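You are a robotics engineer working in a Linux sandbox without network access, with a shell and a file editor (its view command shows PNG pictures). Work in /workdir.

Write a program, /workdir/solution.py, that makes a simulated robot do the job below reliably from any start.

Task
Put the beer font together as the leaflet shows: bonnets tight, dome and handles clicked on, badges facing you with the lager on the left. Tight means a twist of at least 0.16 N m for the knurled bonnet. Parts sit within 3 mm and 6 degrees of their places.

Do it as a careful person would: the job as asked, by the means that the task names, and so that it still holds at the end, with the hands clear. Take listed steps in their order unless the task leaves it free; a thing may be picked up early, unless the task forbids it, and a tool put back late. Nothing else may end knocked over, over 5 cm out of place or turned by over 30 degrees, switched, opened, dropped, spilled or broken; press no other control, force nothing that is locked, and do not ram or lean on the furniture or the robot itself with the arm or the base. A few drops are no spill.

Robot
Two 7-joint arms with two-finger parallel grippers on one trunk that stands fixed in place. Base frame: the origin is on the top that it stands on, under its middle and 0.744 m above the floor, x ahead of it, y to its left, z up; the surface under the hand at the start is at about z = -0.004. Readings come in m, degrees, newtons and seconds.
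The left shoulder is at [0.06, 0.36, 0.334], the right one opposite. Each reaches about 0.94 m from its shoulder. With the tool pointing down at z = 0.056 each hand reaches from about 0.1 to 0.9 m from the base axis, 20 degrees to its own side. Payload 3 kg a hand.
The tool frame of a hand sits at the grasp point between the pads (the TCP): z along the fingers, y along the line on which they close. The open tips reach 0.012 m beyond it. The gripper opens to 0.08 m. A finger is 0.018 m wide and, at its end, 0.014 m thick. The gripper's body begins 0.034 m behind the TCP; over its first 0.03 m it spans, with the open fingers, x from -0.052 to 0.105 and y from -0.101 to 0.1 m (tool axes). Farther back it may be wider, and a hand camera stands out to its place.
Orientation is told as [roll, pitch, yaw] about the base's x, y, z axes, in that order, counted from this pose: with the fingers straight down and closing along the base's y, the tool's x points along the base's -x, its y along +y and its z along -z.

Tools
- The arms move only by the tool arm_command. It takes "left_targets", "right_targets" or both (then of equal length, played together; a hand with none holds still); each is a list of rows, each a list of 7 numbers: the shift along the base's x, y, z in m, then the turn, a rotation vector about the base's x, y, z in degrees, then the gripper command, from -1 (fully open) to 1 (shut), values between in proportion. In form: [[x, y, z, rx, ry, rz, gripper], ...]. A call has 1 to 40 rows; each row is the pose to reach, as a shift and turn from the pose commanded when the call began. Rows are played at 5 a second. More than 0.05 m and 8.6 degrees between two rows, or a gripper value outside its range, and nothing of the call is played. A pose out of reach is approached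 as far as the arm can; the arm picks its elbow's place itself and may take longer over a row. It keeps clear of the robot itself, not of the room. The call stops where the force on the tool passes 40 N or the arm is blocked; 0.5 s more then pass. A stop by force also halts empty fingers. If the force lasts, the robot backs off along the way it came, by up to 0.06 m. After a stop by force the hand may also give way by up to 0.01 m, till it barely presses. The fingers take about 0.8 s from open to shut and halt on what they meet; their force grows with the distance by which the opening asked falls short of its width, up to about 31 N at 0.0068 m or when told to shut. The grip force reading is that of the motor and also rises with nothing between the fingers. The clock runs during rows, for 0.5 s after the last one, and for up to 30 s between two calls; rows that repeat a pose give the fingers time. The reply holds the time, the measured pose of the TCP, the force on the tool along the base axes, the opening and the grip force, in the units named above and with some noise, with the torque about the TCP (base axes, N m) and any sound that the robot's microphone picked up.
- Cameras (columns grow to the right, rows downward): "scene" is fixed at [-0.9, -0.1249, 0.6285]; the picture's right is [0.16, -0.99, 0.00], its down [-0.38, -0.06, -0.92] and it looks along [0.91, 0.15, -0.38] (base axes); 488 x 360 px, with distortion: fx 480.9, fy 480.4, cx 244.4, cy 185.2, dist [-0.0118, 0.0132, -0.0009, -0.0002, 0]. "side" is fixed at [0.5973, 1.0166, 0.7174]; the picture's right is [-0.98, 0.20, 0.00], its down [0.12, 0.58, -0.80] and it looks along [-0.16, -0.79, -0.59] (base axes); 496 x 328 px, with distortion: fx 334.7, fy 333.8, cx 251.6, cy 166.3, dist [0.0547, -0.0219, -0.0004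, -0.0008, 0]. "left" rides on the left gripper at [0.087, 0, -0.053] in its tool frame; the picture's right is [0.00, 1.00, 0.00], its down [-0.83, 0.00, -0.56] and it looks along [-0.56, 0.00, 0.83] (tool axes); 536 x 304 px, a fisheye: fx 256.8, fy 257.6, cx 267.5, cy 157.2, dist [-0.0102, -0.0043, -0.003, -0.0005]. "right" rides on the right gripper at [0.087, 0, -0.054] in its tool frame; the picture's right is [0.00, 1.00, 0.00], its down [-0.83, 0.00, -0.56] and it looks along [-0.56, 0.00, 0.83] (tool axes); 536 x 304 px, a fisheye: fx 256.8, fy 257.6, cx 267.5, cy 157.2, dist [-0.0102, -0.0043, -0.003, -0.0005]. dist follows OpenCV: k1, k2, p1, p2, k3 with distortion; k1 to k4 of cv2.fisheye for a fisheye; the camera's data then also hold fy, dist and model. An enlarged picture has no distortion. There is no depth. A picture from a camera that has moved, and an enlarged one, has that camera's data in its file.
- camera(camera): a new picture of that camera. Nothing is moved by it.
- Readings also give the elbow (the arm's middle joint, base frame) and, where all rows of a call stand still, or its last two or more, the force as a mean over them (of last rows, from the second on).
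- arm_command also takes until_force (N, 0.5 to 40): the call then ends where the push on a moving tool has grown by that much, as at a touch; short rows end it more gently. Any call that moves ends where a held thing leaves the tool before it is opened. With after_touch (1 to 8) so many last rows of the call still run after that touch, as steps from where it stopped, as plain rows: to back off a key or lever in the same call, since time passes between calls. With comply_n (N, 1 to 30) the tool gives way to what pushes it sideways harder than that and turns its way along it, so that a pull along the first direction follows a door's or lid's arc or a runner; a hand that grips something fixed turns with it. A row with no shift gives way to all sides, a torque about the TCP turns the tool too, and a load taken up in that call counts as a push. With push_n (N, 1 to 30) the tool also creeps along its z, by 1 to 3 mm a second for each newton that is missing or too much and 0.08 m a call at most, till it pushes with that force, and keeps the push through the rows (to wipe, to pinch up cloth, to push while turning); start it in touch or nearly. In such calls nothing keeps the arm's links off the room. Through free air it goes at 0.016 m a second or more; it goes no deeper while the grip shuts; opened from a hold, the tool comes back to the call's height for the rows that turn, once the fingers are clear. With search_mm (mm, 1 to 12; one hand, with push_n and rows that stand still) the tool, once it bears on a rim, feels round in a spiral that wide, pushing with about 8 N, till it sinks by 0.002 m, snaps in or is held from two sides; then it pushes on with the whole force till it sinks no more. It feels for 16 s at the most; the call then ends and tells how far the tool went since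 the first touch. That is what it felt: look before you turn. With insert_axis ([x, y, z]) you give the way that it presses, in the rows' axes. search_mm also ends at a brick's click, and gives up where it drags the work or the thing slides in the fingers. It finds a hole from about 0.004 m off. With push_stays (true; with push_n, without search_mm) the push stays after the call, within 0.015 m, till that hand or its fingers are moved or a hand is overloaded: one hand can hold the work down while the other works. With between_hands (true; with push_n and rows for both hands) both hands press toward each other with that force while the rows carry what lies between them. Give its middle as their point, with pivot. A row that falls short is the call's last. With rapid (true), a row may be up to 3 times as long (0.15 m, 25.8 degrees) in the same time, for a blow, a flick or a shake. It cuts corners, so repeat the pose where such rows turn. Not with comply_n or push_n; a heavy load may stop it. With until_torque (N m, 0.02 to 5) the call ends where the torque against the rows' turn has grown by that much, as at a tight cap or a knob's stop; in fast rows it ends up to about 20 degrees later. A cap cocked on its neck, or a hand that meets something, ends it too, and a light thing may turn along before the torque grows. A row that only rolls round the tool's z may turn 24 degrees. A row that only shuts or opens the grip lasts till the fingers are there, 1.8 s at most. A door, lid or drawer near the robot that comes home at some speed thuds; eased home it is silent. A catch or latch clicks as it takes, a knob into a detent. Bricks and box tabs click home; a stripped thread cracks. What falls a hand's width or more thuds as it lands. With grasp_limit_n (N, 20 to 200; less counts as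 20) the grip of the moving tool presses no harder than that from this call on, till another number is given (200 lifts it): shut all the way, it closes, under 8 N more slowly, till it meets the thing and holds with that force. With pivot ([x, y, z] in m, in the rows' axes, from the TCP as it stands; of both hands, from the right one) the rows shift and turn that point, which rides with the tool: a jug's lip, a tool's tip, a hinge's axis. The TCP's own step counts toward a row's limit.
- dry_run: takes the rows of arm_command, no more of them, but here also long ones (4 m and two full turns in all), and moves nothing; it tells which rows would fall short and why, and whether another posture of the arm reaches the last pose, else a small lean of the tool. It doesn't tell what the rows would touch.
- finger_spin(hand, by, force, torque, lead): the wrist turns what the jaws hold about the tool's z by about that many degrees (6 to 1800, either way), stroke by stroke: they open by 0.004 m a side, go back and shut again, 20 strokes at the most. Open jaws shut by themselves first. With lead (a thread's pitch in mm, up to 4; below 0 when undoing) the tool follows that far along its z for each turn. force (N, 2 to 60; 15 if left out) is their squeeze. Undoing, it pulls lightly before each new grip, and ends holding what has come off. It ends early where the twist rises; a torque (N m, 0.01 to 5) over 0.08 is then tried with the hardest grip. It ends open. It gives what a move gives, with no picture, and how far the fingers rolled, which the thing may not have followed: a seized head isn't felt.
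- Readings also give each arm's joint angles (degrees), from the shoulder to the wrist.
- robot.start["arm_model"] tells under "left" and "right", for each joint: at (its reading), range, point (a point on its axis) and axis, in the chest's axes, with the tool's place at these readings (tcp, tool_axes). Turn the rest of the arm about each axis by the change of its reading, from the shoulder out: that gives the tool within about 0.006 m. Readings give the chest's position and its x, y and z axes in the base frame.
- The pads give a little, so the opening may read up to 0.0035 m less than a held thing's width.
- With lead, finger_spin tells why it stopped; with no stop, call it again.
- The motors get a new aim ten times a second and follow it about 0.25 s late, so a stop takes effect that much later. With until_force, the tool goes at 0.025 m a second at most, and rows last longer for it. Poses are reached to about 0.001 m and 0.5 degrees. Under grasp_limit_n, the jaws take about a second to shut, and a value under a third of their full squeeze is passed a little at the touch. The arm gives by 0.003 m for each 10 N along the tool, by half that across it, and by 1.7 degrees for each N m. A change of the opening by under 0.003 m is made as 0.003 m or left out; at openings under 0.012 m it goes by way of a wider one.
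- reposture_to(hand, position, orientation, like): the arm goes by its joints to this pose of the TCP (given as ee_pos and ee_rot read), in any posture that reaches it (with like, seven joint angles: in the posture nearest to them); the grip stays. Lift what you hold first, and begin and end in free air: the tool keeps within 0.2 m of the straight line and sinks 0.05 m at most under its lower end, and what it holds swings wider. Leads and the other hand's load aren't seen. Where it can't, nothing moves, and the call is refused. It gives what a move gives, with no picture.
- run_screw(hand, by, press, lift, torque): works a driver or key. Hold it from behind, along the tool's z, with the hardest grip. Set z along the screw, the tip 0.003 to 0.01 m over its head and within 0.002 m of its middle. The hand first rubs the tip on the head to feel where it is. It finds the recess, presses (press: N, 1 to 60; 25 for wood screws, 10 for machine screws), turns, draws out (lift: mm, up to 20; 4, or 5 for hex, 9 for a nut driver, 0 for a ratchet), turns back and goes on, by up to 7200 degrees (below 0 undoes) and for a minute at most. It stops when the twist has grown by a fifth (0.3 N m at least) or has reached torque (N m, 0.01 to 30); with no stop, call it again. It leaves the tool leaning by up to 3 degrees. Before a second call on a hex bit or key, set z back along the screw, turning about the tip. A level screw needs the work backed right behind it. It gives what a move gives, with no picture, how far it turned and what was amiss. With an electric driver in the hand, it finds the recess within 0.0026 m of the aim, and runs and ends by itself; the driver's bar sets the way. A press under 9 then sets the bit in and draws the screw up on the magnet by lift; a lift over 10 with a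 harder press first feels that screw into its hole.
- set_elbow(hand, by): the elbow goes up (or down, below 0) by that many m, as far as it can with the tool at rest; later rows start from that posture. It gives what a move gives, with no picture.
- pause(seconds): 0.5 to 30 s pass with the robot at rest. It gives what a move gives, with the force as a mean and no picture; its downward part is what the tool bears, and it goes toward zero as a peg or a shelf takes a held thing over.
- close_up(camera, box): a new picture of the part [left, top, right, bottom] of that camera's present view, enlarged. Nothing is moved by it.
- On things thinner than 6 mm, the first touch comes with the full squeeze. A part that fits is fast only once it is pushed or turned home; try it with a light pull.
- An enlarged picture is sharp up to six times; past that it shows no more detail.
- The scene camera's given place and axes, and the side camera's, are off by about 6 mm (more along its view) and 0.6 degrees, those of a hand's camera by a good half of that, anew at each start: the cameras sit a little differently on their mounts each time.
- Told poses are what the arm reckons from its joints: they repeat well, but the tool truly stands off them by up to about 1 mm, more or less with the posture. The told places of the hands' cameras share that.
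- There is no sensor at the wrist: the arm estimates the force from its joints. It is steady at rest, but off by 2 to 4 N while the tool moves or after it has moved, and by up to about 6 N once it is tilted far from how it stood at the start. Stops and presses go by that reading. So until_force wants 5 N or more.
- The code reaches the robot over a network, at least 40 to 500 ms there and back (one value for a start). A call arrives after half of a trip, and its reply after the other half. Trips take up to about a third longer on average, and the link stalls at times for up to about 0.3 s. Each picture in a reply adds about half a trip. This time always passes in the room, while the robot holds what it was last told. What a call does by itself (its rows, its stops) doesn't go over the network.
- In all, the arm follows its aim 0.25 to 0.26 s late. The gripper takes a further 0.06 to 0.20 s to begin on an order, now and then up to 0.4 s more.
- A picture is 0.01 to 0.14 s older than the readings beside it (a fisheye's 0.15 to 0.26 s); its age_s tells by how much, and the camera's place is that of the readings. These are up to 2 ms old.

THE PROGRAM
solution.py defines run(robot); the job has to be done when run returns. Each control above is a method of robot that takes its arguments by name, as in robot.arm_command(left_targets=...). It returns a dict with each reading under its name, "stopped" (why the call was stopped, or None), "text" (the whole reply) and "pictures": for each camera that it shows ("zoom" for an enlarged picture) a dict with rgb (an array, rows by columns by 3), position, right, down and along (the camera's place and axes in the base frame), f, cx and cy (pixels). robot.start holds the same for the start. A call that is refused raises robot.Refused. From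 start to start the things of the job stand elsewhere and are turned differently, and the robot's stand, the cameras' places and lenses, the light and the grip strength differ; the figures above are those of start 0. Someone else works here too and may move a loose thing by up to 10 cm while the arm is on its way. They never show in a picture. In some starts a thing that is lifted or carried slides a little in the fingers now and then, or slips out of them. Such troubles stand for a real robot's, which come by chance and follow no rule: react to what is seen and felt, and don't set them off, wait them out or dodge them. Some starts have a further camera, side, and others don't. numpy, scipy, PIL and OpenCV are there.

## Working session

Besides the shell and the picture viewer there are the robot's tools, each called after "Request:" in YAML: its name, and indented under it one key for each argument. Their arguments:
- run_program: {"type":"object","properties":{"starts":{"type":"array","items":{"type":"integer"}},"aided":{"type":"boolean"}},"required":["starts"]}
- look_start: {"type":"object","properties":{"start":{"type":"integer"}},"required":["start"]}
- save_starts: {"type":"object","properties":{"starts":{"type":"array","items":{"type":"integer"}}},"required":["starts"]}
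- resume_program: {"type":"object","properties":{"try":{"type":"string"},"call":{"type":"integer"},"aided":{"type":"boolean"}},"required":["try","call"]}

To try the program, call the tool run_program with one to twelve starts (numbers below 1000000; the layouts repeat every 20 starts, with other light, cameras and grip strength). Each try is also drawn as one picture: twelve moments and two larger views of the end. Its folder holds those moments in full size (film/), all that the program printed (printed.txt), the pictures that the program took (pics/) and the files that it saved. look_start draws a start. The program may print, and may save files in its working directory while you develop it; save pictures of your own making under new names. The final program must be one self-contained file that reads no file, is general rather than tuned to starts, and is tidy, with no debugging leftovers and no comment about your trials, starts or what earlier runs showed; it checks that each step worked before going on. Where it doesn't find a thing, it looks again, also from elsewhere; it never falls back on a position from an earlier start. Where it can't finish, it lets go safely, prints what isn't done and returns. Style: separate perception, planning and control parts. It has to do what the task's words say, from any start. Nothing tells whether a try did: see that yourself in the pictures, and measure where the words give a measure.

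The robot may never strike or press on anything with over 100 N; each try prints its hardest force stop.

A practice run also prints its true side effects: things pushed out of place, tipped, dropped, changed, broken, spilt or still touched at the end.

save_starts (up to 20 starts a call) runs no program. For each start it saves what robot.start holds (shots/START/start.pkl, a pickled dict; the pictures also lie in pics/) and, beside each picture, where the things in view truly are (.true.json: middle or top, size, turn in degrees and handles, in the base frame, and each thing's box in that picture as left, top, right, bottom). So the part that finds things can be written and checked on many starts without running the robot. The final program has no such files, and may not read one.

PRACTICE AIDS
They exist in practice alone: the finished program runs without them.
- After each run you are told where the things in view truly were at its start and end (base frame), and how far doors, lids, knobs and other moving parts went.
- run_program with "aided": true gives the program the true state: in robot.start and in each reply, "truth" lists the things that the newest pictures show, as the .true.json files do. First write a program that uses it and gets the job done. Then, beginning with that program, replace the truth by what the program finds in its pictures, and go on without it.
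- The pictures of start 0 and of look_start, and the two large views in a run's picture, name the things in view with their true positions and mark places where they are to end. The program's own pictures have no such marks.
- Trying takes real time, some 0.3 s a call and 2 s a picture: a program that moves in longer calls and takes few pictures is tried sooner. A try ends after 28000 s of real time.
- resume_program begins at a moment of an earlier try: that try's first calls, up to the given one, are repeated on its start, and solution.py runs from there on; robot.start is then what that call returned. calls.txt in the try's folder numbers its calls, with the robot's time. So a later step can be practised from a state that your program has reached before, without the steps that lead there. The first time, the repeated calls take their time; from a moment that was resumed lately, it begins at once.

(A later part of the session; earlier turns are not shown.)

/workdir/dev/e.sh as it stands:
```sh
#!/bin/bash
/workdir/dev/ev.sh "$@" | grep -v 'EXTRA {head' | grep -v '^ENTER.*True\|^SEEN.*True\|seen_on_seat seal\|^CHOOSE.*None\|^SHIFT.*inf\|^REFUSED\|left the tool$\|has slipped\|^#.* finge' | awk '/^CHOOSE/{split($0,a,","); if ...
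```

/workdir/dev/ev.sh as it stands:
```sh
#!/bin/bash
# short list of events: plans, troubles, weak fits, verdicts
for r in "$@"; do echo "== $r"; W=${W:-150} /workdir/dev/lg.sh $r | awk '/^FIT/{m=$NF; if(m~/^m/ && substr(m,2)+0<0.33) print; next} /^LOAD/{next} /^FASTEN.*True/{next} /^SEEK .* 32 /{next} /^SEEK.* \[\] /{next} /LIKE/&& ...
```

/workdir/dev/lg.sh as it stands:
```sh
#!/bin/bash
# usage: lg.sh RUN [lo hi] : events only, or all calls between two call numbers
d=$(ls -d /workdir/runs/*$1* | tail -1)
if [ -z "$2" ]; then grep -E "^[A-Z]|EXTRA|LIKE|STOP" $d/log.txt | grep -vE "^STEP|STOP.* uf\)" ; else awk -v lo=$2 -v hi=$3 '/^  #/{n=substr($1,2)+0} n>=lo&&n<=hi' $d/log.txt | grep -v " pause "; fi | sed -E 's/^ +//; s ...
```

```bash
cd /workdir; for s in 27 47; do dev/e.sh 046_start$s | cut -c1-190; done; n=$(grep "75 N" runs/046_start47/log.txt | head -1 | sed -E 's/^ *#([0-9]+).*/\1/'); W=240 M=1 dev/lg.sh 046_start47 $((n-9)) $((n+4))
```

```text
== 046_start27
SHIFT seal 20.74 (right,9,[0.37,-0.03,-0.])
SHIFT seal 20.36 (right,9,[0.4,-0.12,-0.])
#120 repos r [252.8,239.8,262.8] F [-2.9,-1.7,-1.7] w 0.0 10.2 [94,16,-10,127,66,-15,-90]  STOP ght hand): the held thing left the tool; the commanded
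SETBACK stopped (right hand): the held thing left the tool; the commanded pose is now the measured one
SEEK seal 24 [(0.77,[556,260,3],1.0)]
SHIFT tray 11.48 (left,(0.0),[0.43,-0.12,-0.])
SHIFT tray 11.47 (left,(0.0),[0.43,-0.12,-0.])
#253 r 3x[0,0,0] push_n=8 search_mm=4 insert_axis=[0,0,-1] [132.7,153.8,25.9] F [-1.9,-1.4,-1.9] w 3.1 31.2  STOP row 3 (right hand): the arm wa
#255 r 2x[0.4,-1.1,1] [133.1,152.5,27.2] F [-0.4,-1.8,-2.9] w 3.1 30.7  EXTRA {the right wrist leant on something,up to 5 N:,hardest press of 
#256 r 3x[0,0,0] [133.2,152.8,27] F [0.3,-1.9,-0.5] w 19.1 0.0  EXTRA {the right wrist leant on something,up to 12 N:,hardest press of b
#257 r 4x[-0.6,0.8,34.9] [133.3,153.4,61.9] F [1.1,-1.2,-0.8] w 19.1 0.0  EXTRA {the right wrist leant on something,up to 26 N:,hardest press of
#258 pause r [133.3,153.4,61.6] F [1.3,-1.2,-0.8] w 19.1 0.0  EXTRA {hardest press of base,trunk or arm so far: 44 N}
#261 r 1x[-6.1,5.2,6] [126.8,158.3,68.1] F [-0.8,-1.3,-1.3] w 19.1 0.1  EXTRA {hardest press of base,trunk or arm so far: 44 N}
#262 pause r [127,158.3,67.9] F [-0.9,-1.3,-1.3] w 19.1 0.0  EXTRA {hardest press of base,trunk or arm so far: 44 N}
SHIFT grid 11.31 (left,(1.12),[0.37,-0.12,-0.])
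CHOOSE @264 drip grid (right,tilt,28,1.12,3.35,0.031)
#265 r 3x[0,0,0] [127,158.3,67.9] F [-0.8,-1.1,-1.3] w 30.8 0.2  EXTRA {hardest press of base,trunk or arm so far: 44 N}
 right arm finds no way
SHIFT grid 11.08 (left,(1.12),[0.37,-0.12,-0.])
#266 l 3x[0,0,0] [146.6,847.7,467.9] F [0.6,-0.3,0.5] w 30.8 0.0  EXTRA {hardest press of base,trunk or arm so far: 44 N}
#267 repos r [173.1,182.3,171.9] F [-0.2,-0.4,0.1] w 30.8 0.2 [104,13,-26,132,19,28,-157]  EXTRA {hardest press of base,trunk or arm so far: 44 N}
#268 repos r [196.2,198.9,234.3] F [-2.3,-0.8,0.1] w 30.8 0.1 [101,6,-24,136,19,18,-164]  EXTRA {hardest press of base,trunk or arm so far: 44 N}
#269 repos r [331,196.7,356.2] F [-1.8,-0.3,-1.1] w 30.8 0.1 [93,-1,-27,132,18,10,-175]  EXTRA {hardest press of base,trunk or arm so far: 44 N}
#270 repos r [640.5,-413.6,401.2] F [-1.8,-2.1,-0.7] w 30.8 0.1 [14,-7,-21,122,9,45,-88]  EXTRA {hardest press of base,trunk or arm so far: 44 N}
#271 repos r [165.2,-847.9,469.8] F [-1.6,-1.6,1.3] w 30.8 0.1 [-77,-12,-2,112,2,79,-3]  EXTRA {hardest press of base,trunk or arm so far: 44 N}
#272 repos r [145.5,-847.6,468.2] F [0.5,-1.1,0.3] w 30.8 0.0 [-78,-12,-2,112,0,80,0]  EXTRA {hardest press of base,trunk or arm so far: 44 N}
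#273 repos l [160,847.4,471.9] F [-1.6,-0.6,0] w 30.8 0.1 [-79,-13,-1,112,3,79,2]  EXTRA {hardest press of base,trunk or arm so far: 44 N}
#274 repos l [361.9,348.8,426] F [-0.1,-1.5,-0.1] w 30.8 0.1 [7,-33,14,139,-27,99,-8]  EXTRA {hardest press of base,trunk or arm so far: 44 N}
#275 repos l [150.1,196.2,478] F [1.5,-0.5,1.2] w 30.8 0.1 [93,-54,29,165,-57,119,-20]  EXTRA {hardest press of base,trunk or arm so far: 44 N}
#276 repos l [140.3,160.4,468.6] F [1.4,0.4,1.5] w 30.8 0.1 [95,-54,27,164,-57,110,-24]  EXTRA {hardest press of base,trunk or arm so far: 44 N}
#277 repos l [116.7,162.1,420.7] F [0.5,-0.4,1.6] w 30.8 0.1 [101,-49,24,162,-46,111,-14]  EXTRA {hardest press of base,trunk or arm so far: 44 N}
#278 repos l [95.8,116.4,361.6] F [1.3,0.4,1.4] w 30.8 0.0 [98,-39,29,164,-47,98,-6]  EXTRA {hardest press of base,trunk or arm so far: 44 N}
#279 repos l [137.5,171.2,351] F [1,-0.6,0.5] w 30.8 0.0 [91,-35,32,167,-44,108,-3]  EXTRA {hardest press of base,trunk or arm so far: 44 N}
#280 repos l [107.2,192.8,352.8] F [1.2,-0.3,0.6] w 30.8 0.0 [97,-34,36,167,-38,115,18]  EXTRA {hardest press of base,trunk or arm so far: 44 N}
#281 repos l [28,176.5,356.6] F [1.3,-1.4,1.8] w 30.8 0.1 [103,-30,42,159,-33,115,12]  EXTRA {hardest press of base,trunk or arm so far: 44 N}
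#282 repos l [-54.8,138.1,332.3] F [-0.5,-0.2,1.6] w 30.8 0.1 [109,-26,41,152,-32,102,10]  EXTRA {hardest press of base,trunk or arm so far: 44 N}
#283 repos l [-169.3,58.2,334.2] F [0.1,-0.7,1.9] w 30.8 0.0 [107,-23,40,144,-36,76,19]  EXTRA {hardest press of base,trunk or arm so far: 44 N}
#284 repos l [-207.2,-20.4,345.8] F [-0.8,-0.3,1.7] w 30.8 0.1 [104,-19,33,140,-42,58,6]  EXTRA {hardest press of base,trunk or arm so far: 44 N}
#285 repos l [-170.4,28.8,212.9] F [-0.4,0,1.3] w 30.8 0.1 [104,-9,34,149,-43,55,-12]  EXTRA {hardest press of base,trunk or arm so far: 44 N}
#286 repos l [-168.1,129.9,93.9] F [-2,-0.5,1.5] w 30.8 0.1 [106,3,37,158,-40,42,-25]  EXTRA {hardest press of base,trunk or arm so far: 44 N}
#287 pause l [-167.8,129.9,93.4] F [-2.2,-0.1,1.3] w 30.8 0.1  EXTRA {hardest press of base,trunk or arm so far: 44 N}
#290 l 6x[22.2,-9,-44.6] uf=12 [-145.4,121,48.2] F [-1.2,0.2,1.9] w 30.8 0.1  EXTRA {hardest press of base,trunk or arm so far: 44 N}
#291 pause l [-145.5,120.9,48.4] F [-1.3,0.1,1.9] w 30.8 0.0  EXTRA {hardest press of base,trunk or arm so far: 44 N}
#294 l 1x[-0.2,-0.3,0.8] [-145.5,120.7,49.3] F [-1.1,0.1,1.7] w 30.8 0.0  EXTRA {hardest press of base,trunk or arm so far: 44 N}
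#295 l 8x[15.7,-6.5,-31.7] uf=7 [-130.3,114.4,18.2] F [-1.5,-0.1,1] w 30.8 0.0  STOP row 8 (left hand): the force on the tool passed its limit at 40
#296 l 1x[0,0,1] [-130.2,114.6,19.1] F [-1,0.2,1.3] w 30.8 0.0  EXTRA {hardest press of base,trunk or arm so far: 44 N}
#297 l 3x[0,0,0] grasp_limit_n=200 [-130.2,114.6,19] F [-1.1,0.1,1.8] w 16.0 31.3  EXTRA {hardest press of base,trunk or arm so far: 44 N}
#298 l 4x[-0.2,-0.2,34.2] [-130.2,114.8,53] F [-0.1,-0.3,-0.9] w 16.0 31.3  EXTRA {hardest press of base,trunk or arm so far: 44 N}
#299 l 4x[-17.5,7.3,35.2] [-147.5,122.1,88.3] F [-2,0,-0.1] w 16.0 31.0  EXTRA {hardest press of base,trunk or arm so far: 44 N}
#300 pause l [-147.5,121.9,88.2] F [-2,0,-0.1] w 16.0 31.0  EXTRA {hardest press of base,trunk or arm so far: 44 N}
#303 repos l [-124.4,173.6,71.8] F [-1.3,-0.1,1.4] w 16.0 30.7 [100,4,46,164,-49,45,-43]  EXTRA {hardest press of base,trunk or arm so far: 44 N}
#304 repos l [-118.4,139.7,106.3] F [-1.7,0.2,0.7] w 16.0 30.7 [100,3,46,159,-45,59,-40]  EXTRA {hardest press of base,trunk or arm so far: 44 N}
#305 repos l [0.3,163.5,162.2] F [0.5,-0.9,0.5] w 16.0 30.7 [98,-2,45,162,-37,83,-29]  EXTRA {hardest press of base,trunk or arm so far: 44 N}
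#306 repos l [109.7,166.8,257.4] F [1.7,-0.6,1.5] w 16.0 31.1 [85,-12,45,167,-42,102,-44]  EXTRA {hardest press of base,trunk or arm so far: 44 N}
#307 repos l [137.3,168.5,380.6] F [1,-0.5,1.2] w 16.0 31.1 [87,-18,36,165,-53,127,-16]  EXTRA {hardest press of base,trunk or arm so far: 44 N}
#308 repos l [123.9,112.8,363.2] F [0.8,0.5,2.1] w 16.0 30.9 [90,-11,38,166,-66,124,-30]  EXTRA {hardest press of base,trunk or arm so far: 44 N}
#309 repos l [133.2,167.5,385.1] F [0.6,-0.3,1.8] w 16.0 31.5 [86,-8,37,165,-56,137,-46]  EXTRA {hardest press of base,trunk or arm so far: 44 N}
#310 repos l [156.2,198.2,410.3] F [2.5,-1.4,1.2] w 16.0 30.1 [89,-7,24,167,-55,146,-47]  EXTRA {hardest press of base,trunk or arm so far: 44 N}
#311 repos l [197.2,129.2,460.2] F [1.7,-0.5,1.1] w 16.0 31.3 [84,-10,19,161,-80,145,-64]  EXTRA {hardest press of base,trunk or arm so far: 44 N}
#312 repos l [200.5,171.3,416.8] F [0,-1,-1] w 16.0 30.7 [72,-16,13,140,-36,131,-58]  EXTRA {hardest press of base,trunk or arm so far: 44 N
#313 repos l [398.2,-286.1,340.9] F [-1.5,-0.6,0.9] w 16.0 30.8 [65,26,-5,84,7,58,-6]  EXTRA {hardest press of base,trunk or arm so far: 44 N}
#314 repos l [370.7,-288.1,315.7] F [-0.7,-0.3,0.2] w 16.0 30.8 [66,27,-3,85,4,60,-13]  EXTRA {hardest press of base,trunk or arm so far: 44 N}
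#315 repos l [370.3,-122.1,88.7] F [-1.8,-1.2,-0.6] w 16.0 31.1 [59,39,1,97,-8,71,-11]  EXTRA {hardest press of base,trunk or arm so far: 44 N}
#316 l 5x[0.4,-1.1,-40] uf=12 [371,-124.4,48.4] F [-1.1,-1,-1.4] w 16.0 31.1  EXTRA {hardest press of base,trunk or arm so far: 44 N}
#317 pause l [370.9,-124.3,48.6] F [-1.1,-0.8,-1.4] w 16.0 31.4  EXTRA {hardest press of base,trunk or arm so far: 44 N}
#320 l 16x[0,0,-30.5] uf=7 [370.9,-124.2,20.6] F [-2.2,0.1,4.8] w 16.0 31.1  EXTRA {hardest press of base,trunk or arm so far: 44 N}
#321 l 3x[0,0,0] [370.8,-124.1,20.5] F [-1.1,-1.3,-0.6] w 32.0 0.1  EXTRA {hardest press of base,trunk or arm so far: 44 N}
#322 l 4x[4.2,-16.8,33.2] [374.5,-141.1,51.8] F [-1,-1.4,-0.7] w 32.0 0.0  EXTRA {hardest press of base,trunk or arm so far: 44 N}
#323 l 4x[0,0,40] [374.9,-141,91.2] F [-1.3,-1.6,-0.6] w 32.0 0.1  EXTRA {hardest press of base,trunk or arm so far: 44 N}
SHIFT grid 8.40 (left,(0.0),[0.43,-0.12,-0.])
#324 repos l [374,-141.2,230.7] F [-0.7,-0.9,-1] w 32.0 0.1 [58,30,3,89,-8,88,-12]  EXTRA {hardest press of base,trunk or arm so far: 44 N}
#326 repos l [145.8,847.4,468.3] F [-1.3,-0.9,0] w 32.0 0.0 [-80,-12,0,112,0,80,0]  EXTRA {hardest press of base,trunk or arm so far: 44 N}
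#327 repos r [523,-289.3,420.9] F [2.2,-1.1,-0.3] w 30.8 0.0 [-17,-4,32,108,-12,96,-19]  EXTRA {hardest press of base,trunk or arm so far: 44 N}
#328 repos r [380.9,-78.7,154.7] F [1,-1.5,0.3] w 30.8 0.1 [11,12,35,133,-22,65,-13]  EXTRA {hardest press of base,trunk or arm so far: 44 N}
#329 repos r [381.5,-78.7,95.1] F [0.7,-1.3,-1.6] w 30.8 0.0 [13,21,32,132,-28,59,-8]  EXTRA {hardest press of base,trunk or arm so far: 44 N}
#330 pause r [381.5,-78.6,95] F [0.7,-1.5,-1.6] w 30.8 0.0  EXTRA {hardest press of base,trunk or arm so far: 44 N}
#333 r 6x[-6.3,-21.8,-44.7] uf=12 [375.2,-100.1,49.6] F [1.2,0,0.5] w 30.8 0.1  EXTRA {hardest press of base,trunk or arm so far: 44 N}
#334 pause r [375.3,-100.1,49.8] F [1.2,0,0.5] w 30.8 0.1  EXTRA {hardest press of base,trunk or arm so far: 44 N}
#337 r 1x[-0,-2.1,-0.2] [375.3,-102.8,49.8] F [0.8,0.3,0.6] w 30.8 0.1  EXTRA {hardest press of base,trunk or arm so far: 44 N}
#338 r 8x[-4.2,-16.4,-31.8] uf=7 [370.5,-119,17.9] F [1.8,-1.7,-1.3] w 30.8 0.1  EXTRA {hardest press of base,trunk or arm so far: 44 N}
#339 r 3x[0,0,0] grasp_limit_n=200 [370.6,-119,18] F [1.6,-2.2,-0.5] w 16.0 31.5  EXTRA {hardest press of base,trunk or arm so far: 44 N
#340 r 4x[-0.1,0,35] [371.1,-117.5,53.3] F [1.8,-2.2,-0.4] w 16.0 31.0  EXTRA {hardest press of base,trunk or arm so far: 44 N}
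#341 r 4x[4.7,18.2,35.3] [375,-100,88.8] F [-0.6,-2.1,-1.7] w 16.0 30.6  EXTRA {hardest press of base,trunk or arm so far: 44 N}
#342 pause r [375,-100,88.4] F [-0.6,-2.1,-1.8] w 16.0 31.0  EXTRA {hardest press of base,trunk or arm so far: 44 N}
#345 repos r [492.8,-59.7,227.2] F [1.4,-1.9,-0.2] w 16.0 31.2 [15,9,26,124,-28,58,-11]  EXTRA {hardest press of base,trunk or arm so far: 44 N}
#346 repos r [525.3,-63.7,345] F [-0.5,-0.7,-3.1] w 16.0 31.0 [14,-1,24,119,-25,62,2]  EXTRA {hardest press of base,trunk or arm so far: 44 N}
#347 repos r [437.3,216.9,358.8] F [-3.1,-1.1,-1.4] w 16.0 31.1 [99,13,-45,118,-26,12,11]  EXTRA {hardest press of base,trunk or arm so far: 44 N}
#348 repos r [254,236.2,231.6] F [0.1,-2,0.7] w 16.0 30.7 [109,17,-37,124,-24,23,-6]  EXTRA {hardest press of base,trunk or arm so far: 44 N}
#349 repos r [221.9,217.1,152.6] F [-2,-1.4,-0.8] w 16.0 30.8 [110,24,-34,123,-24,29,-3]  EXTRA {hardest press of base,trunk or arm so far: 44 N
#350 repos r [173.5,145.5,77.4] F [-0.1,-0.1,-2.6] w 16.0 31.3 [116,30,-32,127,-17,39,-55]  EXTRA {hardest press of base,trunk or arm so far: 44 N
#351 pause r [173.6,145.7,77.5] F [-0.1,-0.1,-2.6] w 16.0 30.8  EXTRA {hardest press of base,trunk or arm so far: 44 N}
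#354 r 2x[6,-4.8,-6.4] uf=12 [179.4,141.1,70.7] F [0,-1,-2.6] w 16.0 30.7  EXTRA {hardest press of base,trunk or arm so far: 44 N}
#355 pause r [179.5,141,70.4] F [-0.2,-1.1,-2.4] w 16.0 30.6  EXTRA {hardest press of base,trunk or arm so far: 44 N}
#360 r 2x[-1.3,-0,-14.9] uf=12 [178.7,141.2,56.2] F [-1.2,-0.8,-2.5] w 16.0 30.7  EXTRA {hardest press of base,trunk or arm so far: 44 N}
#362 r 2x[-0.2,-0.4,1] [178.3,141.4,46.3] F [0.7,-2,-1.6] w 16.0 31.1  EXTRA {hardest press of base,trunk or arm so far: 44 N}
#363 r 3x[0,0,0] [178.4,141.4,46.2] F [-0.3,-1.6,-1.3] w 32.0 0.2  EXTRA {hardest press of base,trunk or arm so far: 44 N}
#364 r 4x[-14.9,7.3,31.1] [162.8,147.7,77.5] F [-0.4,-1.9,-1.9] w 32.0 0.0  EXTRA {hardest press of base,trunk or arm so far: 44 N}
#365 pause r [162.8,147.8,77.3] F [-0.8,-1.9,-1.9] w 32.0 0.0  EXTRA {hardest press of base,trunk or arm so far: 44 N}
#368 r 2x[-6.1,5.2,6] [157.3,152.9,83.1] F [-0.1,-2.5,0] w 32.0 0.0  EXTRA {hardest press of base,trunk or arm so far: 44 N}
#369 pause r [157.4,152.9,83] F [0,-2.6,0] w 32.0 0.1  EXTRA {hardest press of base,trunk or arm so far: 44 N}
FIT21 seen_on_seat grid g0.13>0.26 m0.26
#372 r 3x[0,0,0] [157.4,152.9,83] F [0,-2.6,0] w 32.0 0.1  EXTRA {hardest press of base,trunk or arm so far: 44 N}
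#373 repos r [157.6,152.7,143.2] F [-0.3,-3.2,-0.7] w 32.0 0.1 [117,21,-32,126,-21,49,-53]  EXTRA {hardest press of base,trunk or arm so far: 44 N
#374 repos r [125.1,52.5,346.4] F [0.3,-1.7,-0.1] w 32.0 0.1 [88,-31,-4,151,-15,47,-48]  EXTRA {hardest press of base,trunk or arm so far: 44 N}
#375 repos r [418.8,-51.2,238.8] F [-1.3,-1.9,-1.4] w 32.0 0.1 [23,-8,20,144,-14,38,-83]  EXTRA {hardest press of base,trunk or arm so far: 44 N}
#376 repos r [370.5,-30.2,100.2] F [0.3,-1.5,-0.8] w 32.0 0.1 [6,14,37,146,-21,24,-108]  EXTRA {hardest press of base,trunk or arm so far: 44 N}
#377 pause r [370.4,-30,100] F [0.3,-1.5,-0.3] w 32.0 0.1  EXTRA {hardest press of base,trunk or arm so far: 44 N}
#379 r 6x[-0.5,0.2,-50.1] uf=12 [369.5,-29.9,49.9] F [-1.8,-1.4,1] w 32.0 0.0  EXTRA {hardest press of base,trunk or arm so far: 44 N}
#380 pause r [369.5,-29.8,50.1] F [-1.9,-1.4,1] w 32.0 0.0  EXTRA {hardest press of base,trunk or arm so far: 44 N}
#382 r 1x[1.7,-1.2,0.3] [371.1,-30.5,51.3] F [-2.1,-1.1,0.8] w 32.0 0.0  EXTRA {hardest press of base,trunk or arm so far: 44 N}
#383 r 8x[-1.3,0.2,-36] uf=7 [370.3,-30.8,14.4] F [1.3,-1.9,-1.1] w 32.0 0.0  EXTRA {hardest press of base,trunk or arm so far: 44 N}
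#384 r 3x[0,0,0] grasp_limit_n=20 [370.2,-30.7,14.3] F [1.4,-1.8,-0.8] w 11.7 16.9  EXTRA {hardest press of base,trunk or arm so far: 44 N}
#385 r 4x[1.2,-0.2,35] [371.5,-31.2,49.4] F [0,-1.3,-1.8] w 11.7 16.8  EXTRA {hardest press of base,trunk or arm so far: 44 N}
#386 r 4x[1.4,-0.2,40] [372.4,-31.5,89.1] F [0.7,0.7,-1.2] w 11.7 16.7  EXTRA {hardest press of base,trunk or arm so far: 44 N}
#387 pause r [372.4,-31.4,89.3] F [0.5,0.4,-1.3] w 11.7 17.1  EXTRA {hardest press of base,trunk or arm so far: 44 N}
#391 pause r [249.1,168.7,305.9] F [0.4,-2.8,-1] w 11.7 16.8  EXTRA {hardest press of base,trunk or arm so far: 44 N}
#393 r 4x[-0,0.1,-39.6] uf=12 [249.1,169.3,266.7] F [-0.1,-1.8,-0.8] w 11.7 16.8  EXTRA {hardest press of base,trunk or arm so far: 44 N}
#394 pause r [249.1,169.3,266.8] F [-0.1,-1.8,-0.8] w 11.7 16.4  EXTRA {hardest press of base,trunk or arm so far: 44 N}
#397 r 3x[-0.8,-0.4,-25.4] uf=12 [248,168.9,240.9] F [0.2,-2,0.5] w 11.7 16.7  EXTRA {hardest press of base,trunk or arm so far: 44 N}
< truncated lines 122-431 >
...0 0.1 [64,17,26,126,6,49,45]  EXTRA {hardest press of base,trunk or arm so far: 44 N}
#808 pause l [32,-155.7,152.9] F [-2,-1.2,-0.4] w 69.0 0.1  EXTRA {hardest press of base,trunk or arm so far: 44 N}
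#810 l 6x[-10.4,9.1,-48.1] uf=12 [21.3,-146.3,104.3] F [-1.7,0.4,-1.3] w 69.0 0.0  EXTRA {hardest press of base,trunk or arm so far: 44 N}
#811 pause l [21.4,-146.4,104.6] F [-1.7,0.4,-1.3] w 69.0 0.0  EXTRA {hardest press of base,trunk or arm so far: 44 N}
#813 l 1x[0.2,-0.2,-0.2] [21.3,-146.2,104.6] F [-1.3,-0.4,-1.4] w 69.0 0.1  EXTRA {hardest press of base,trunk or arm so far: 44 N}
#814 l 8x[-6.8,5.7,-34.9] uf=7 [14.8,-141.1,69.6] F [-1.5,-0.9,-0.8] w 69.0 0.0  EXTRA {hardest press of base,trunk or arm so far: 44 N}
#815 l 3x[0,0,0] grasp_limit_n=200 [14.7,-141.2,69.6] F [-1.7,-0.9,-0.3] w 53.8 31.1  EXTRA {hardest press of base,trunk or arm so far: 44 N
#816 l 4x[-0.4,0.4,35] [14.4,-140.5,104.4] F [-2.1,-1.3,-2.2] w 53.8 30.7  EXTRA {hardest press of base,trunk or arm so far: 44 N}
#817 l 4x[7.5,-6.4,38.8] [21.8,-146.8,143.5] F [-1.3,-1.4,-0.9] w 53.8 30.8  EXTRA {hardest press of base,trunk or arm so far: 44 N}
#818 pause l [21.9,-147,143.4] F [-1.4,-1.4,-1] w 53.8 31.2  EXTRA {hardest press of base,trunk or arm so far: 44 N}
#820 repos l [95.8,-124.6,256.7] F [-2.6,-1.3,-2.1] w 53.8 30.6 [59,1,25,127,7,63,40]  EXTRA {hardest press of base,trunk or arm so far: 44 N}
#821 repos l [226.1,18.3,363.1] F [-2.3,-1.1,-1.6] w 53.8 31.1 [59,-22,2,135,6,81,19]  EXTRA {hardest press of base,trunk or arm so far: 44 N}
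#822 pause l [225.9,18.1,363] F [-2.3,-1.1,-1.6] w 53.8 30.6  EXTRA {hardest press of base,trunk or arm so far: 44 N}
#824 l 4x[-0.3,-0.3,-40] uf=12 [225.6,17.9,323.2] F [-1,-1.9,-1.6] w 53.8 31.2  EXTRA {hardest press of base,trunk or arm so far: 44 N}
#825 pause l [225.8,18,323.3] F [-1.1,-1.9,-1.5] w 53.8 31.2  EXTRA {hardest press of base,trunk or arm so far: 44 N}
#828 l 3x[0.3,-0.4,-26.1] uf=12 [225.7,17.9,297.6] F [-1.9,-1.6,-0.7] w 53.8 30.8  EXTRA {hardest press of base,trunk or arm so far: 44 N}
#830 l 2x[-0.1,0.3,1] [226.2,17.1,281.3] F [-2,-0.1,-0.9] w 53.8 30.4  EXTRA {hardest press of base,trunk or arm so far: 44 N}
#831 l 3x[0,0,0] [226.2,17.1,281.2] F [-1.9,-0.1,-0.6] w 69.0 0.1  EXTRA {hardest press of base,trunk or arm so far: 44 N}
#832 l 4x[6.9,-6.2,33.7] [233.2,11.6,315] F [-2.3,-1.3,-2.6] w 69.0 0.1  EXTRA {hardest press of base,trunk or arm so far: 44 N}
#833 pause l [233.2,11.5,315.1] F [-2.3,-1.4,-2.7] w 69.0 0.0  EXTRA {hardest press of base,trunk or arm so far: 44 N}
#835 l 4x[0,0,40] [232.7,11.9,355.1] F [-1.5,-1.1,-0.8] w 69.0 0.0  EXTRA {hardest press of base,trunk or arm so far: 44 N}
#836 pause l [232.8,11.8,354.9] F [-1.4,-1,-0.9] w 69.0 0.1  EXTRA {hardest press of base,trunk or arm so far: 44 N}
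#838 repos l [147.9,63.9,491] F [-0.8,-1.1,-0.4] w 69.0 0.2 [68,-45,4,135,2,90,10]  EXTRA {hardest press of base,trunk or arm so far: 44 N}
#839 pause l [148,63.9,491.7] F [-0.7,-1.4,-0.6] w 69.0 0.1  EXTRA {hardest press of base,trunk or arm so far: 44 N}
READ True
#841 l 3x[0,0,0] [148,63.9,491.7] F [-0.6,-1.5,-0.5] w 39.0 0.0  EXTRA {hardest press of base,trunk or arm so far: 44 N}
#842 repos l [289.3,-176.5,98.8] F [-1.3,-1.9,-0.3] w 39.0 0.1 [30,34,35,116,-11,40,-81]  EXTRA {hardest press of base,trunk or arm so far: 44 N}
#843 pause l [289.5,-176.4,99] F [-1.3,-2,-0.4] w 39.0 0.0  EXTRA {hardest press of base,trunk or arm so far: 44 N}
#845 l 6x[-11,-1.6,-48.9] uf=12 [278.9,-177.8,50.1] F [-1.9,-1.2,-0.6] w 39.0 0.1  EXTRA {hardest press of base,trunk or arm so far: 44 N}
#846 pause l [279.1,-177.9,50] F [-1.7,-0.9,-0.9] w 39.0 0.1  EXTRA {hardest press of base,trunk or arm so far: 44 N}
#848 l 1x[-0.9,-1,0.1] [278.3,-179,50.3] F [-1.9,-0.8,-0.4] w 39.0 0.1  EXTRA {hardest press of base,trunk or arm so far: 44 N}
#849 l 8x[-8.4,-1.2,-35] uf=7 [269.8,-180.7,15.6] F [-1.5,-0.5,1.2] w 39.0 0.0  EXTRA {hardest press of base,trunk or arm so far: 44 N}
#850 l 3x[0,0,0] grasp_limit_n=200 [269.7,-180.6,15.5] F [-2.1,-0.9,-0.4] w 24.2 30.6  EXTRA {hardest press of base,trunk or arm so far: 44 N
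#851 l 4x[0.3,0.2,35] [269.6,-180.4,49.9] F [-1.5,-0.6,-1] w 24.2 31.1  EXTRA {hardest press of base,trunk or arm so far: 44 N}
#852 l 5x[9.4,1.3,38.9] [279.2,-179.1,89.7] F [-1.3,-1.7,-1.5] w 24.2 31.6  EXTRA {hardest press of base,trunk or arm so far: 44 N}
#853 pause l [279.3,-179.1,89.3] F [-1.4,-1.7,-1.4] w 24.2 31.3  EXTRA {hardest press of base,trunk or arm so far: 44 N}
#855 repos l [336.2,118.2,348.1] F [-1.7,-1.2,-1.2] w 24.2 31.0 [12,-13,18,129,21,97,-16]  EXTRA {hardest press of base,trunk or arm so far: 44 N}
#856 repos l [229,191.4,373.2] F [-0.1,-0.1,0.8] w 24.2 30.5 [-3,-37,1,160,51,113,42]  EXTRA {hardest press of base,trunk or arm so far: 44 N}
#857 pause l [229,191.3,373.1] F [-0.1,0,0.8] w 24.2 31.0  EXTRA {hardest press of base,trunk or arm so far: 44 N}
#859 l 6x[22.3,-18.8,-40.8] uf=12 [250.7,173.3,332.1] F [-2,-0.4,1.2] w 24.2 30.8  EXTRA {hardest press of base,trunk or arm so far: 44 N}
#860 pause l [250.7,173.2,332] F [-2,-0.3,1] w 24.2 30.8  EXTRA {hardest press of base,trunk or arm so far: 44 N}
#863 l 3x[-0.5,-0.2,-25.8] uf=12 [250.2,173.3,306.2] F [-1.6,0.8,1.2] w 24.2 31.2  EXTRA {hardest press of base,trunk or arm so far: 44 N}
#865 l 1x[0,0,0] [250.3,172.5,284.7] F [-1,-0.7,3.1] w 24.2 31.7  EXTRA {hardest press of base,trunk or arm so far: 44 N}
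#867 l 3x[0,0,0] [250.8,172.8,280.2] F [-0.9,-0.4,1.1] w 39.8 0.1  EXTRA {hardest press of base,trunk or arm so far: 44 N}
#868 l 4x[22,25.7,9.3] [272.2,198.5,290.2] F [-1,-0.3,0.7] w 39.8 0.1  EXTRA {hardest press of base,trunk or arm so far: 44 N}
#869 pause l [272.2,198.6,290.2] F [-1.2,-0.2,0.8] w 39.8 0.0  EXTRA {hardest press of base,trunk or arm so far: 44 N}
#871 l 4x[0,0,40] [272.4,198.4,330.1] F [-0.8,-0.1,1.1] w 39.8 0.0  EXTRA {hardest press of base,trunk or arm so far: 44 N}
#872 pause l [272.5,198.4,329.9] F [-0.8,-0.2,1.2] w 39.8 0.1  EXTRA {hardest press of base,trunk or arm so far: 44 N}
SHIFT handle 8.03 (left,(2.75),[0.22,-0.2,0.01])
CHOOSE @873 right handle (left,tilt,-60,2.75,2.18,0.039)
#874 l 3x[0,0,0] [272.5,198.4,329.9] F [-1,-0.2,1] w 39.8 0.0  EXTRA {hardest press of base,trunk or arm so far: 44 N}
#875 repos l [281.6,-43.2,390.9] F [-0.6,-1.5,-2.2] w 39.8 0.1 [21,13,38,96,6,114,27]  EXTRA {hardest press of base,trunk or arm so far: 44 N}
#876 repos l [197,-185.2,93] F [-1.8,-0.8,-0.9] w 39.8 0.0 [37,47,42,98,-18,75,24]  EXTRA {hardest press of base,trunk or arm so far: 44 N}
#877 pause l [197.2,-185,93] F [-2,-1.1,-1] w 39.8 0.0  EXTRA {hardest press of base,trunk or arm so far: 44 N}
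#879 l 6x[-15.1,20.8,-43.4] uf=12 [182.4,-163.6,49.2] F [-0.6,-1.3,-1.1] w 39.8 0.0  EXTRA {hardest press of base,trunk or arm so far: 44 N}
#880 pause l [182.4,-163.8,49.4] F [-0.6,-1.4,-1.1] w 39.8 0.0  EXTRA {hardest press of base,trunk or arm so far: 44 N}
#882 l 3x[0,0,0] [182.4,-163.7,49.3] F [-0.5,-1.3,-1.1] w 33.5 0.0  EXTRA {hardest press of base,trunk or arm so far: 44 N}
#883 l 2x[4.6,-4.1,-2.2] [186.8,-167.7,47.8] F [-0.8,-2,-1.6] w 33.5 0.1  EXTRA {hardest press of base,trunk or arm so far: 44 N}
#884 l 8x[-13.7,17.6,-28.2] uf=7 [173.7,-150.6,19.2] F [-0.8,-1.7,-1.2] w 33.5 0.0  EXTRA {hardest press of base,trunk or arm so far: 44 N}
#885 l 3x[0,0,0] grasp_limit_n=200 [173.6,-150.1,19.1] F [-1.8,-1.6,-1.1] w 25.4 30.9  EXTRA {hardest press of base,trunk or arm so far: 44 N
#886 l 4x[4.8,-2.5,34.6] [178.4,-152.6,53.7] F [-1.5,-1.4,-1.3] w 25.4 30.8  EXTRA {hardest press of base,trunk or arm so far: 44 N}
#887 l 4x[15.3,-19.6,31.4] [193.8,-171.8,85.9] F [-1.5,-1.7,-1.3] w 25.4 30.5  EXTRA {hardest press of base,trunk or arm so far: 44 N}
#888 pause l [193.7,-171.8,85.7] F [-1.6,-1.7,-1.2] w 25.4 31.1  EXTRA {hardest press of base,trunk or arm so far: 44 N}
#890 repos l [175.2,-93.8,135.4] F [-2.1,-2,-2.4] w 25.4 31.3 [26,34,48,115,-10,77,14]  EXTRA {hardest press of base,trunk or arm so far: 44 N}
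#891 repos l [174.7,-94,386] F [-0.9,-1.6,-1.4] w 25.4 31.0 [19,13,56,100,5,108,10]  EXTRA {hardest press of base,trunk or arm so far: 44 N}
#892 repos l [155,-56.6,364.8] F [-0.3,-2.4,-1.9] w 25.4 31.2 [34,8,42,105,2,112,-40]  EXTRA {hardest press of base,trunk or arm so far: 44 N}
#893 repos l [144.3,-17.1,363.1] F [-1.1,-1.9,-1.8] w 25.4 31.3 [46,4,32,110,-2,116,-90]  EXTRA {hardest press of base,trunk or arm so far: 44 N}
#895 repos l [134.8,63.6,384] F [-0.6,-1.9,-2.7] w 25.4 30.6 [78,-5,4,121,-8,124,-190]  EXTRA {hardest press of base,trunk or arm so far: 44 N}
#896 pause l [134.8,63.5,384.1] F [-0.7,-1.9,-2.8] w 25.4 31.5  EXTRA {hardest press of base,trunk or arm so far: 44 N}
#898 l 5x[29.6,0,-40.2] uf=12 [164.6,64.6,344] F [0.1,-2.4,-2.5] w 25.4 31.0  EXTRA {hardest press of base,trunk or arm so far: 44 N}
#899 pause l [164.4,64.4,344.2] F [0.1,-2.4,-2.5] w 25.4 31.1  EXTRA {hardest press of base,trunk or arm so far: 44 N}
#902 l 3x[0.3,0.1,-25.3] uf=12 [165,64.1,318.4] F [-0.2,-1.6,-1.1] w 25.4 30.8  EXTRA {hardest press of base,trunk or arm so far: 44 N}
#904 l 3x[0,0,0] push_n=10 search_mm=4 insert_axis=[0,0,-1] [164.8,65.7,296.8] F [-0.3,-0.5,0.4] w 25.4 31.0  STOP row 3 (left hand): it sank an
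#906 l 1x[0,0,0] [164.8,65.2,297] F [-0.2,-0.1,0.7] w 25.4 30.7  EXTRA {hardest press of base,trunk or arm so far: 44 N}
#908 l 3x[0,0,0] [165,64.8,280.4] F [0.4,-3.4,2.3] w 40.6 0.0  EXTRA {hardest press of base,trunk or arm so far: 44 N}
#909 l 4x[0.2,-30.2,18] [164.9,36.2,297.4] F [0.8,-2.8,-1.8] w 40.6 0.0  EXTRA {hardest press of base,trunk or arm so far: 44 N}
#910 l 1x[0.3,-1.8,0.3] [165.7,34.3,297.4] F [0.7,-2.4,-1.8] w 40.6 0.0  EXTRA {hardest press of base,trunk or arm so far: 44 N}
#911 pause l [165.7,34.4,297.4] F [0.7,-2.4,-1.9] w 40.6 0.0  EXTRA {hardest press of base,trunk or arm so far: 44 N}
#913 l 4x[0,0,40] [165.6,33.8,338] F [-0.1,-1.8,-2.2] w 40.6 0.0  EXTRA {hardest press of base,trunk or arm so far: 44 N}
#914 pause l [165.5,33.9,337.7] F [-0.1,-1.9,-2.2] w 40.6 0.1  EXTRA {hardest press of base,trunk or arm so far: 44 N}
#916 repos l [481.2,384.1,374.5] F [-1.3,-2.7,-0.7] w 40.6 0.0 [-3,-4,2,115,-5,99,-96]  EXTRA {hardest press of base,trunk or arm so far: 44 N}
#917 repos l [145.7,848.2,468.1] F [-0.3,-1.3,-0.9] w 40.6 0.2 [-80,-12,0,112,0,80,0]  EXTRA {hardest press of base,trunk or arm so far: 44 N}
== 046_start47
SHIFT seal 23.16 (right,9,[0.37,-0.03,-0.])
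SHIFT seal 20.82 (right,9,[0.4,-0.12,-0.])
#129 r 5x[0.4,0.2,-40] uf=12 [401,-117.4,52.1] F [0.9,1,-0.1] w 0.0 5.8  STOP row 5 (right hand): the held thing left the tool; the commanded po
SETBACK stopped in row 5 (right hand): the held thing left the tool; the commanded pose is now the measured one
SEEK seal 8 [(0.86,[378,-71,8],-0.03)]
SHIFT tray 11.78 (left,(0.0),[0.46,0.36,-0.])
#158 l 4x[0.2,-0.3,35] [482.6,447.4,54.2] F [-1.9,0.4,-1.5] w 0.0 19.3  STOP row 4 (left hand): the held thing left the tool; the commanded pose is 
SETBACK stopped in row 4 (left hand): the held thing left the tool; the commanded pose is now the measured one
SEEK tray 8 [(0.34,[484,406,9],1.0)]
SHIFT tray 11.78 (left,(0.0),[0.46,0.36,-0.])
SHIFT tray 11.72 (left,(0.0),[0.46,0.36,-0.])
#243 r 4x[-0.5,-0.1,34.6] [131.8,152.8,53.6] F [1.8,0.6,-1.5] w 18.0 0.0  STOP row 4 (right hand): the force on the tool passed its limit at 75 N (the
SETBACK stopped in row 4 (right hand): the force on the tool passed its limit at 75 N (the readings are from after the stop); the commanded pose is no
#244 r 1x[1.4,0.1,7.7] [133.4,154.2,56.7] F [-1.2,-0.4,-1.9] w 18.0 0.0  STOP row 1 (right hand): the force on the tool passed its limit at 45 N (the 
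MEND tray right 0.33 10.26
SHIFT grid 14.22 (right,(1.6),[0.46,-0.09,-0.])
CHOOSE @261 drip grid (right,tilt,28,1.12,3.3,0.031)
 right arm finds no way
SHIFT grid 14.09 (right,(0.8),[0.46,-0.09,-0.])
 right arm finds no way
SHIFT grid 12.85 (right,(1.6),[0.46,-0.09,-0.])
CHOOSE @262 drip grid (right,tilt,40,1.6,2.46,0.031)
 right arm finds no way
SHIFT grid 13.32 (right,(1.12),[0.46,-0.09,-0.])
CHOOSE @262 drip grid (right,tilt,28,1.12,3.34,0.031)
SHIFT grid 9.09 (left,(0.0),[0.46,-0.09,-0.])
#343 r 3x[0,0,0] push_n=8 search_mm=4 insert_axis=[0,0,-1] [176.1,140.4,42] F [0.7,0.9,0.6] w 15.9 28.0  STOP row 3 (right hand): it sank and 
FIT23 seen_on_seat grid g0.12>0.29 m0.29
FASTEN left bonnet False
SEEN left bonnet (False,[0.02,-0.05,3.55],T[0.1 -0.7 0.8])
MEND bonnet right 0.0 1.60
SEEN left bonnet (False,[0.01,-0.14,4.18],T[0.2 -0.6 0.6])
SHIFT seal 24.25 (right,6.5,[0.37,-0.06,0.])
CHOOSE @478 right seal (right,tilt,-60,6.5,9.24,0.02)
SEEK seal 8 [(0.85,[372,-63,4],1.0)]
SHIFT piston 15.54 (left,(6.92),[0.41,-0.1,0.01])
CHOOSE @546 right piston (left,tilt,-110,6.93,1.24,0.05)
 piston lies otherwise than it seemed
SHIFT piston 7.89 (right,(2.3),[0.41,-0.07,0.01])
FASTEN right bonnet False
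SEEN right bonnet (False,[-0.14,0.05,3.58],T[0.2 -1. 0.7])
MEND bonnet right 0.0 1.57
SEEN right bonnet (False,[-0.08,0.09,3.43],T[0. -0.9 0.4])
READ True
SHIFT handle 7.60 (left,(2.0),[0.22,-0.2,0.01])
CHOOSE @824 right handle (left,tilt,-60,2.75,2.85,0.039)
FIT12 font_near font [0.42 -0.48 0.09] [0. 0. 0.01] s1.000 g0.47>0.53 
FIT13 check_load tray [0.01 0.31 0.63] [0.18 0.49 -0.05] s0.999 g0.40>0.41 m0.44
LOAD T[-0.3 -0.4 1.2] tilt 0/0
#239 r 2x[0.3,-0.9,-15.5] uf=12 [134.1,153.0,35.7] F [-0.5,0.0,-1.5] w 3.0 27.6 M [-0.06,0.23,0.19] R [0.0,-1.0,49.9] 
#240 r 10x[0.0,0.0,-20.8] uf=7 [134.0,153.3,25.7] F [-2.3,-0.7,-2.5] w 3.0 27.7 M [0.0,0.0,0.15] R [-0.1,-0.9,50.0] STOP row 7 (right uf) 
ENTER drip tray True [0.22 0.7 -0.25] T[-0.7 -1.1 1.1] tilt 0/0
#241 r 2x[-0.4,-0.2,1.0] [133.0,153.1,26.3] F [-1.3,-0.7,-2.1] w 3.0 28.2 M [0.15,0.11,0.18] R [0.0,-0.9,50.0] 
FASTEN drip tray True
#242 r 3x[0.0,0.0,0.0] [133.3,153.0,26.3] F [0.0,-0.8,-1.0] w 18.0 0.1 M [0.12,0.13,0.17] R [0.0,-0.9,50.0] 
#243 r 4x[-0.5,-0.1,34.6] [131.8,152.8,53.6] F [1.8,0.6,-1.5] w 18.0 0.0 M [0.13,0.36,0.36] R [0.3,0.0,50.1] STOP row 4 (right hand): the force on the tool passed its limit at 75 N (the readings are from after the stop); the commanded pose 
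SETBACK stopped in row 4 (right hand): the force on the tool passed its limit at 75 N (the readings are from after the stop); the commanded pose is now the measured one
#244 r 1x[1.4,0.1,7.7] [133.4,154.2,56.7] F [-1.2,-0.4,-1.9] w 18.0 0.0 M [0.01,0.02,0.27] R [0.8,0.0,50.6] STOP row 1 (right hand): the force on the tool passed its limit at 45 N (the readings are from after the stop); the commanded pose i
MEND tray right 0.3333333333333333 10.26544012234227
#245 r 3x[0.0,0.0,0.0] [133.7,154.1,56.5] F [-1.3,0.3,-1.3] w 18.0 0.2 M [-0.05,0.01,0.25] R [0.7,-0.1,50.5] 
#246 repos r [100.3,216.3,111.3] F [-0.2,0.3,-0.5] w 18.0 0.0 [113,25,-25,127,27,24,-14] M [-0.08,0.03,0.14] R [1.8,-8.7,80.5] 
#247 repos r [106.4,209.9,200.2] F [-0.9,0.6,-2.0] w 18.0 0.0 [113,12,-28,130,24,28,-8] M [-0.15,0.02,0.07] R [8.6,-11.4,73.1] 
```

```bash
cd /workdir; ls; wc -l src/*.py; ls runs 2>/dev/null | tail -20
```

```text
dev
pics
runs
shots
solution.py
src
start0
v
    96 src/a_head.py
   217 src/b_solids.py
   197 src/c_parts.py
   182 src/d_view.py
   163 src/e_fit.py
   420 src/f_find.py
   105 src/g_kin.py
   250 src/h_space.py
   554 src/i_plan.py
   254 src/m_control.py
   105 src/n_scout.py
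   302 src/o_fitter.py
   138 src/p_job.py
  2983 total
042_start79
042_start83
042_start86
043_start88
043_start89
043_start90
043_start91
043_start92
043_start93
043_start94
043_start95
044_start100
044_start101
044_start96
044_start97
044_start98
044_start99
045_start7
046_start27
046_start47
```

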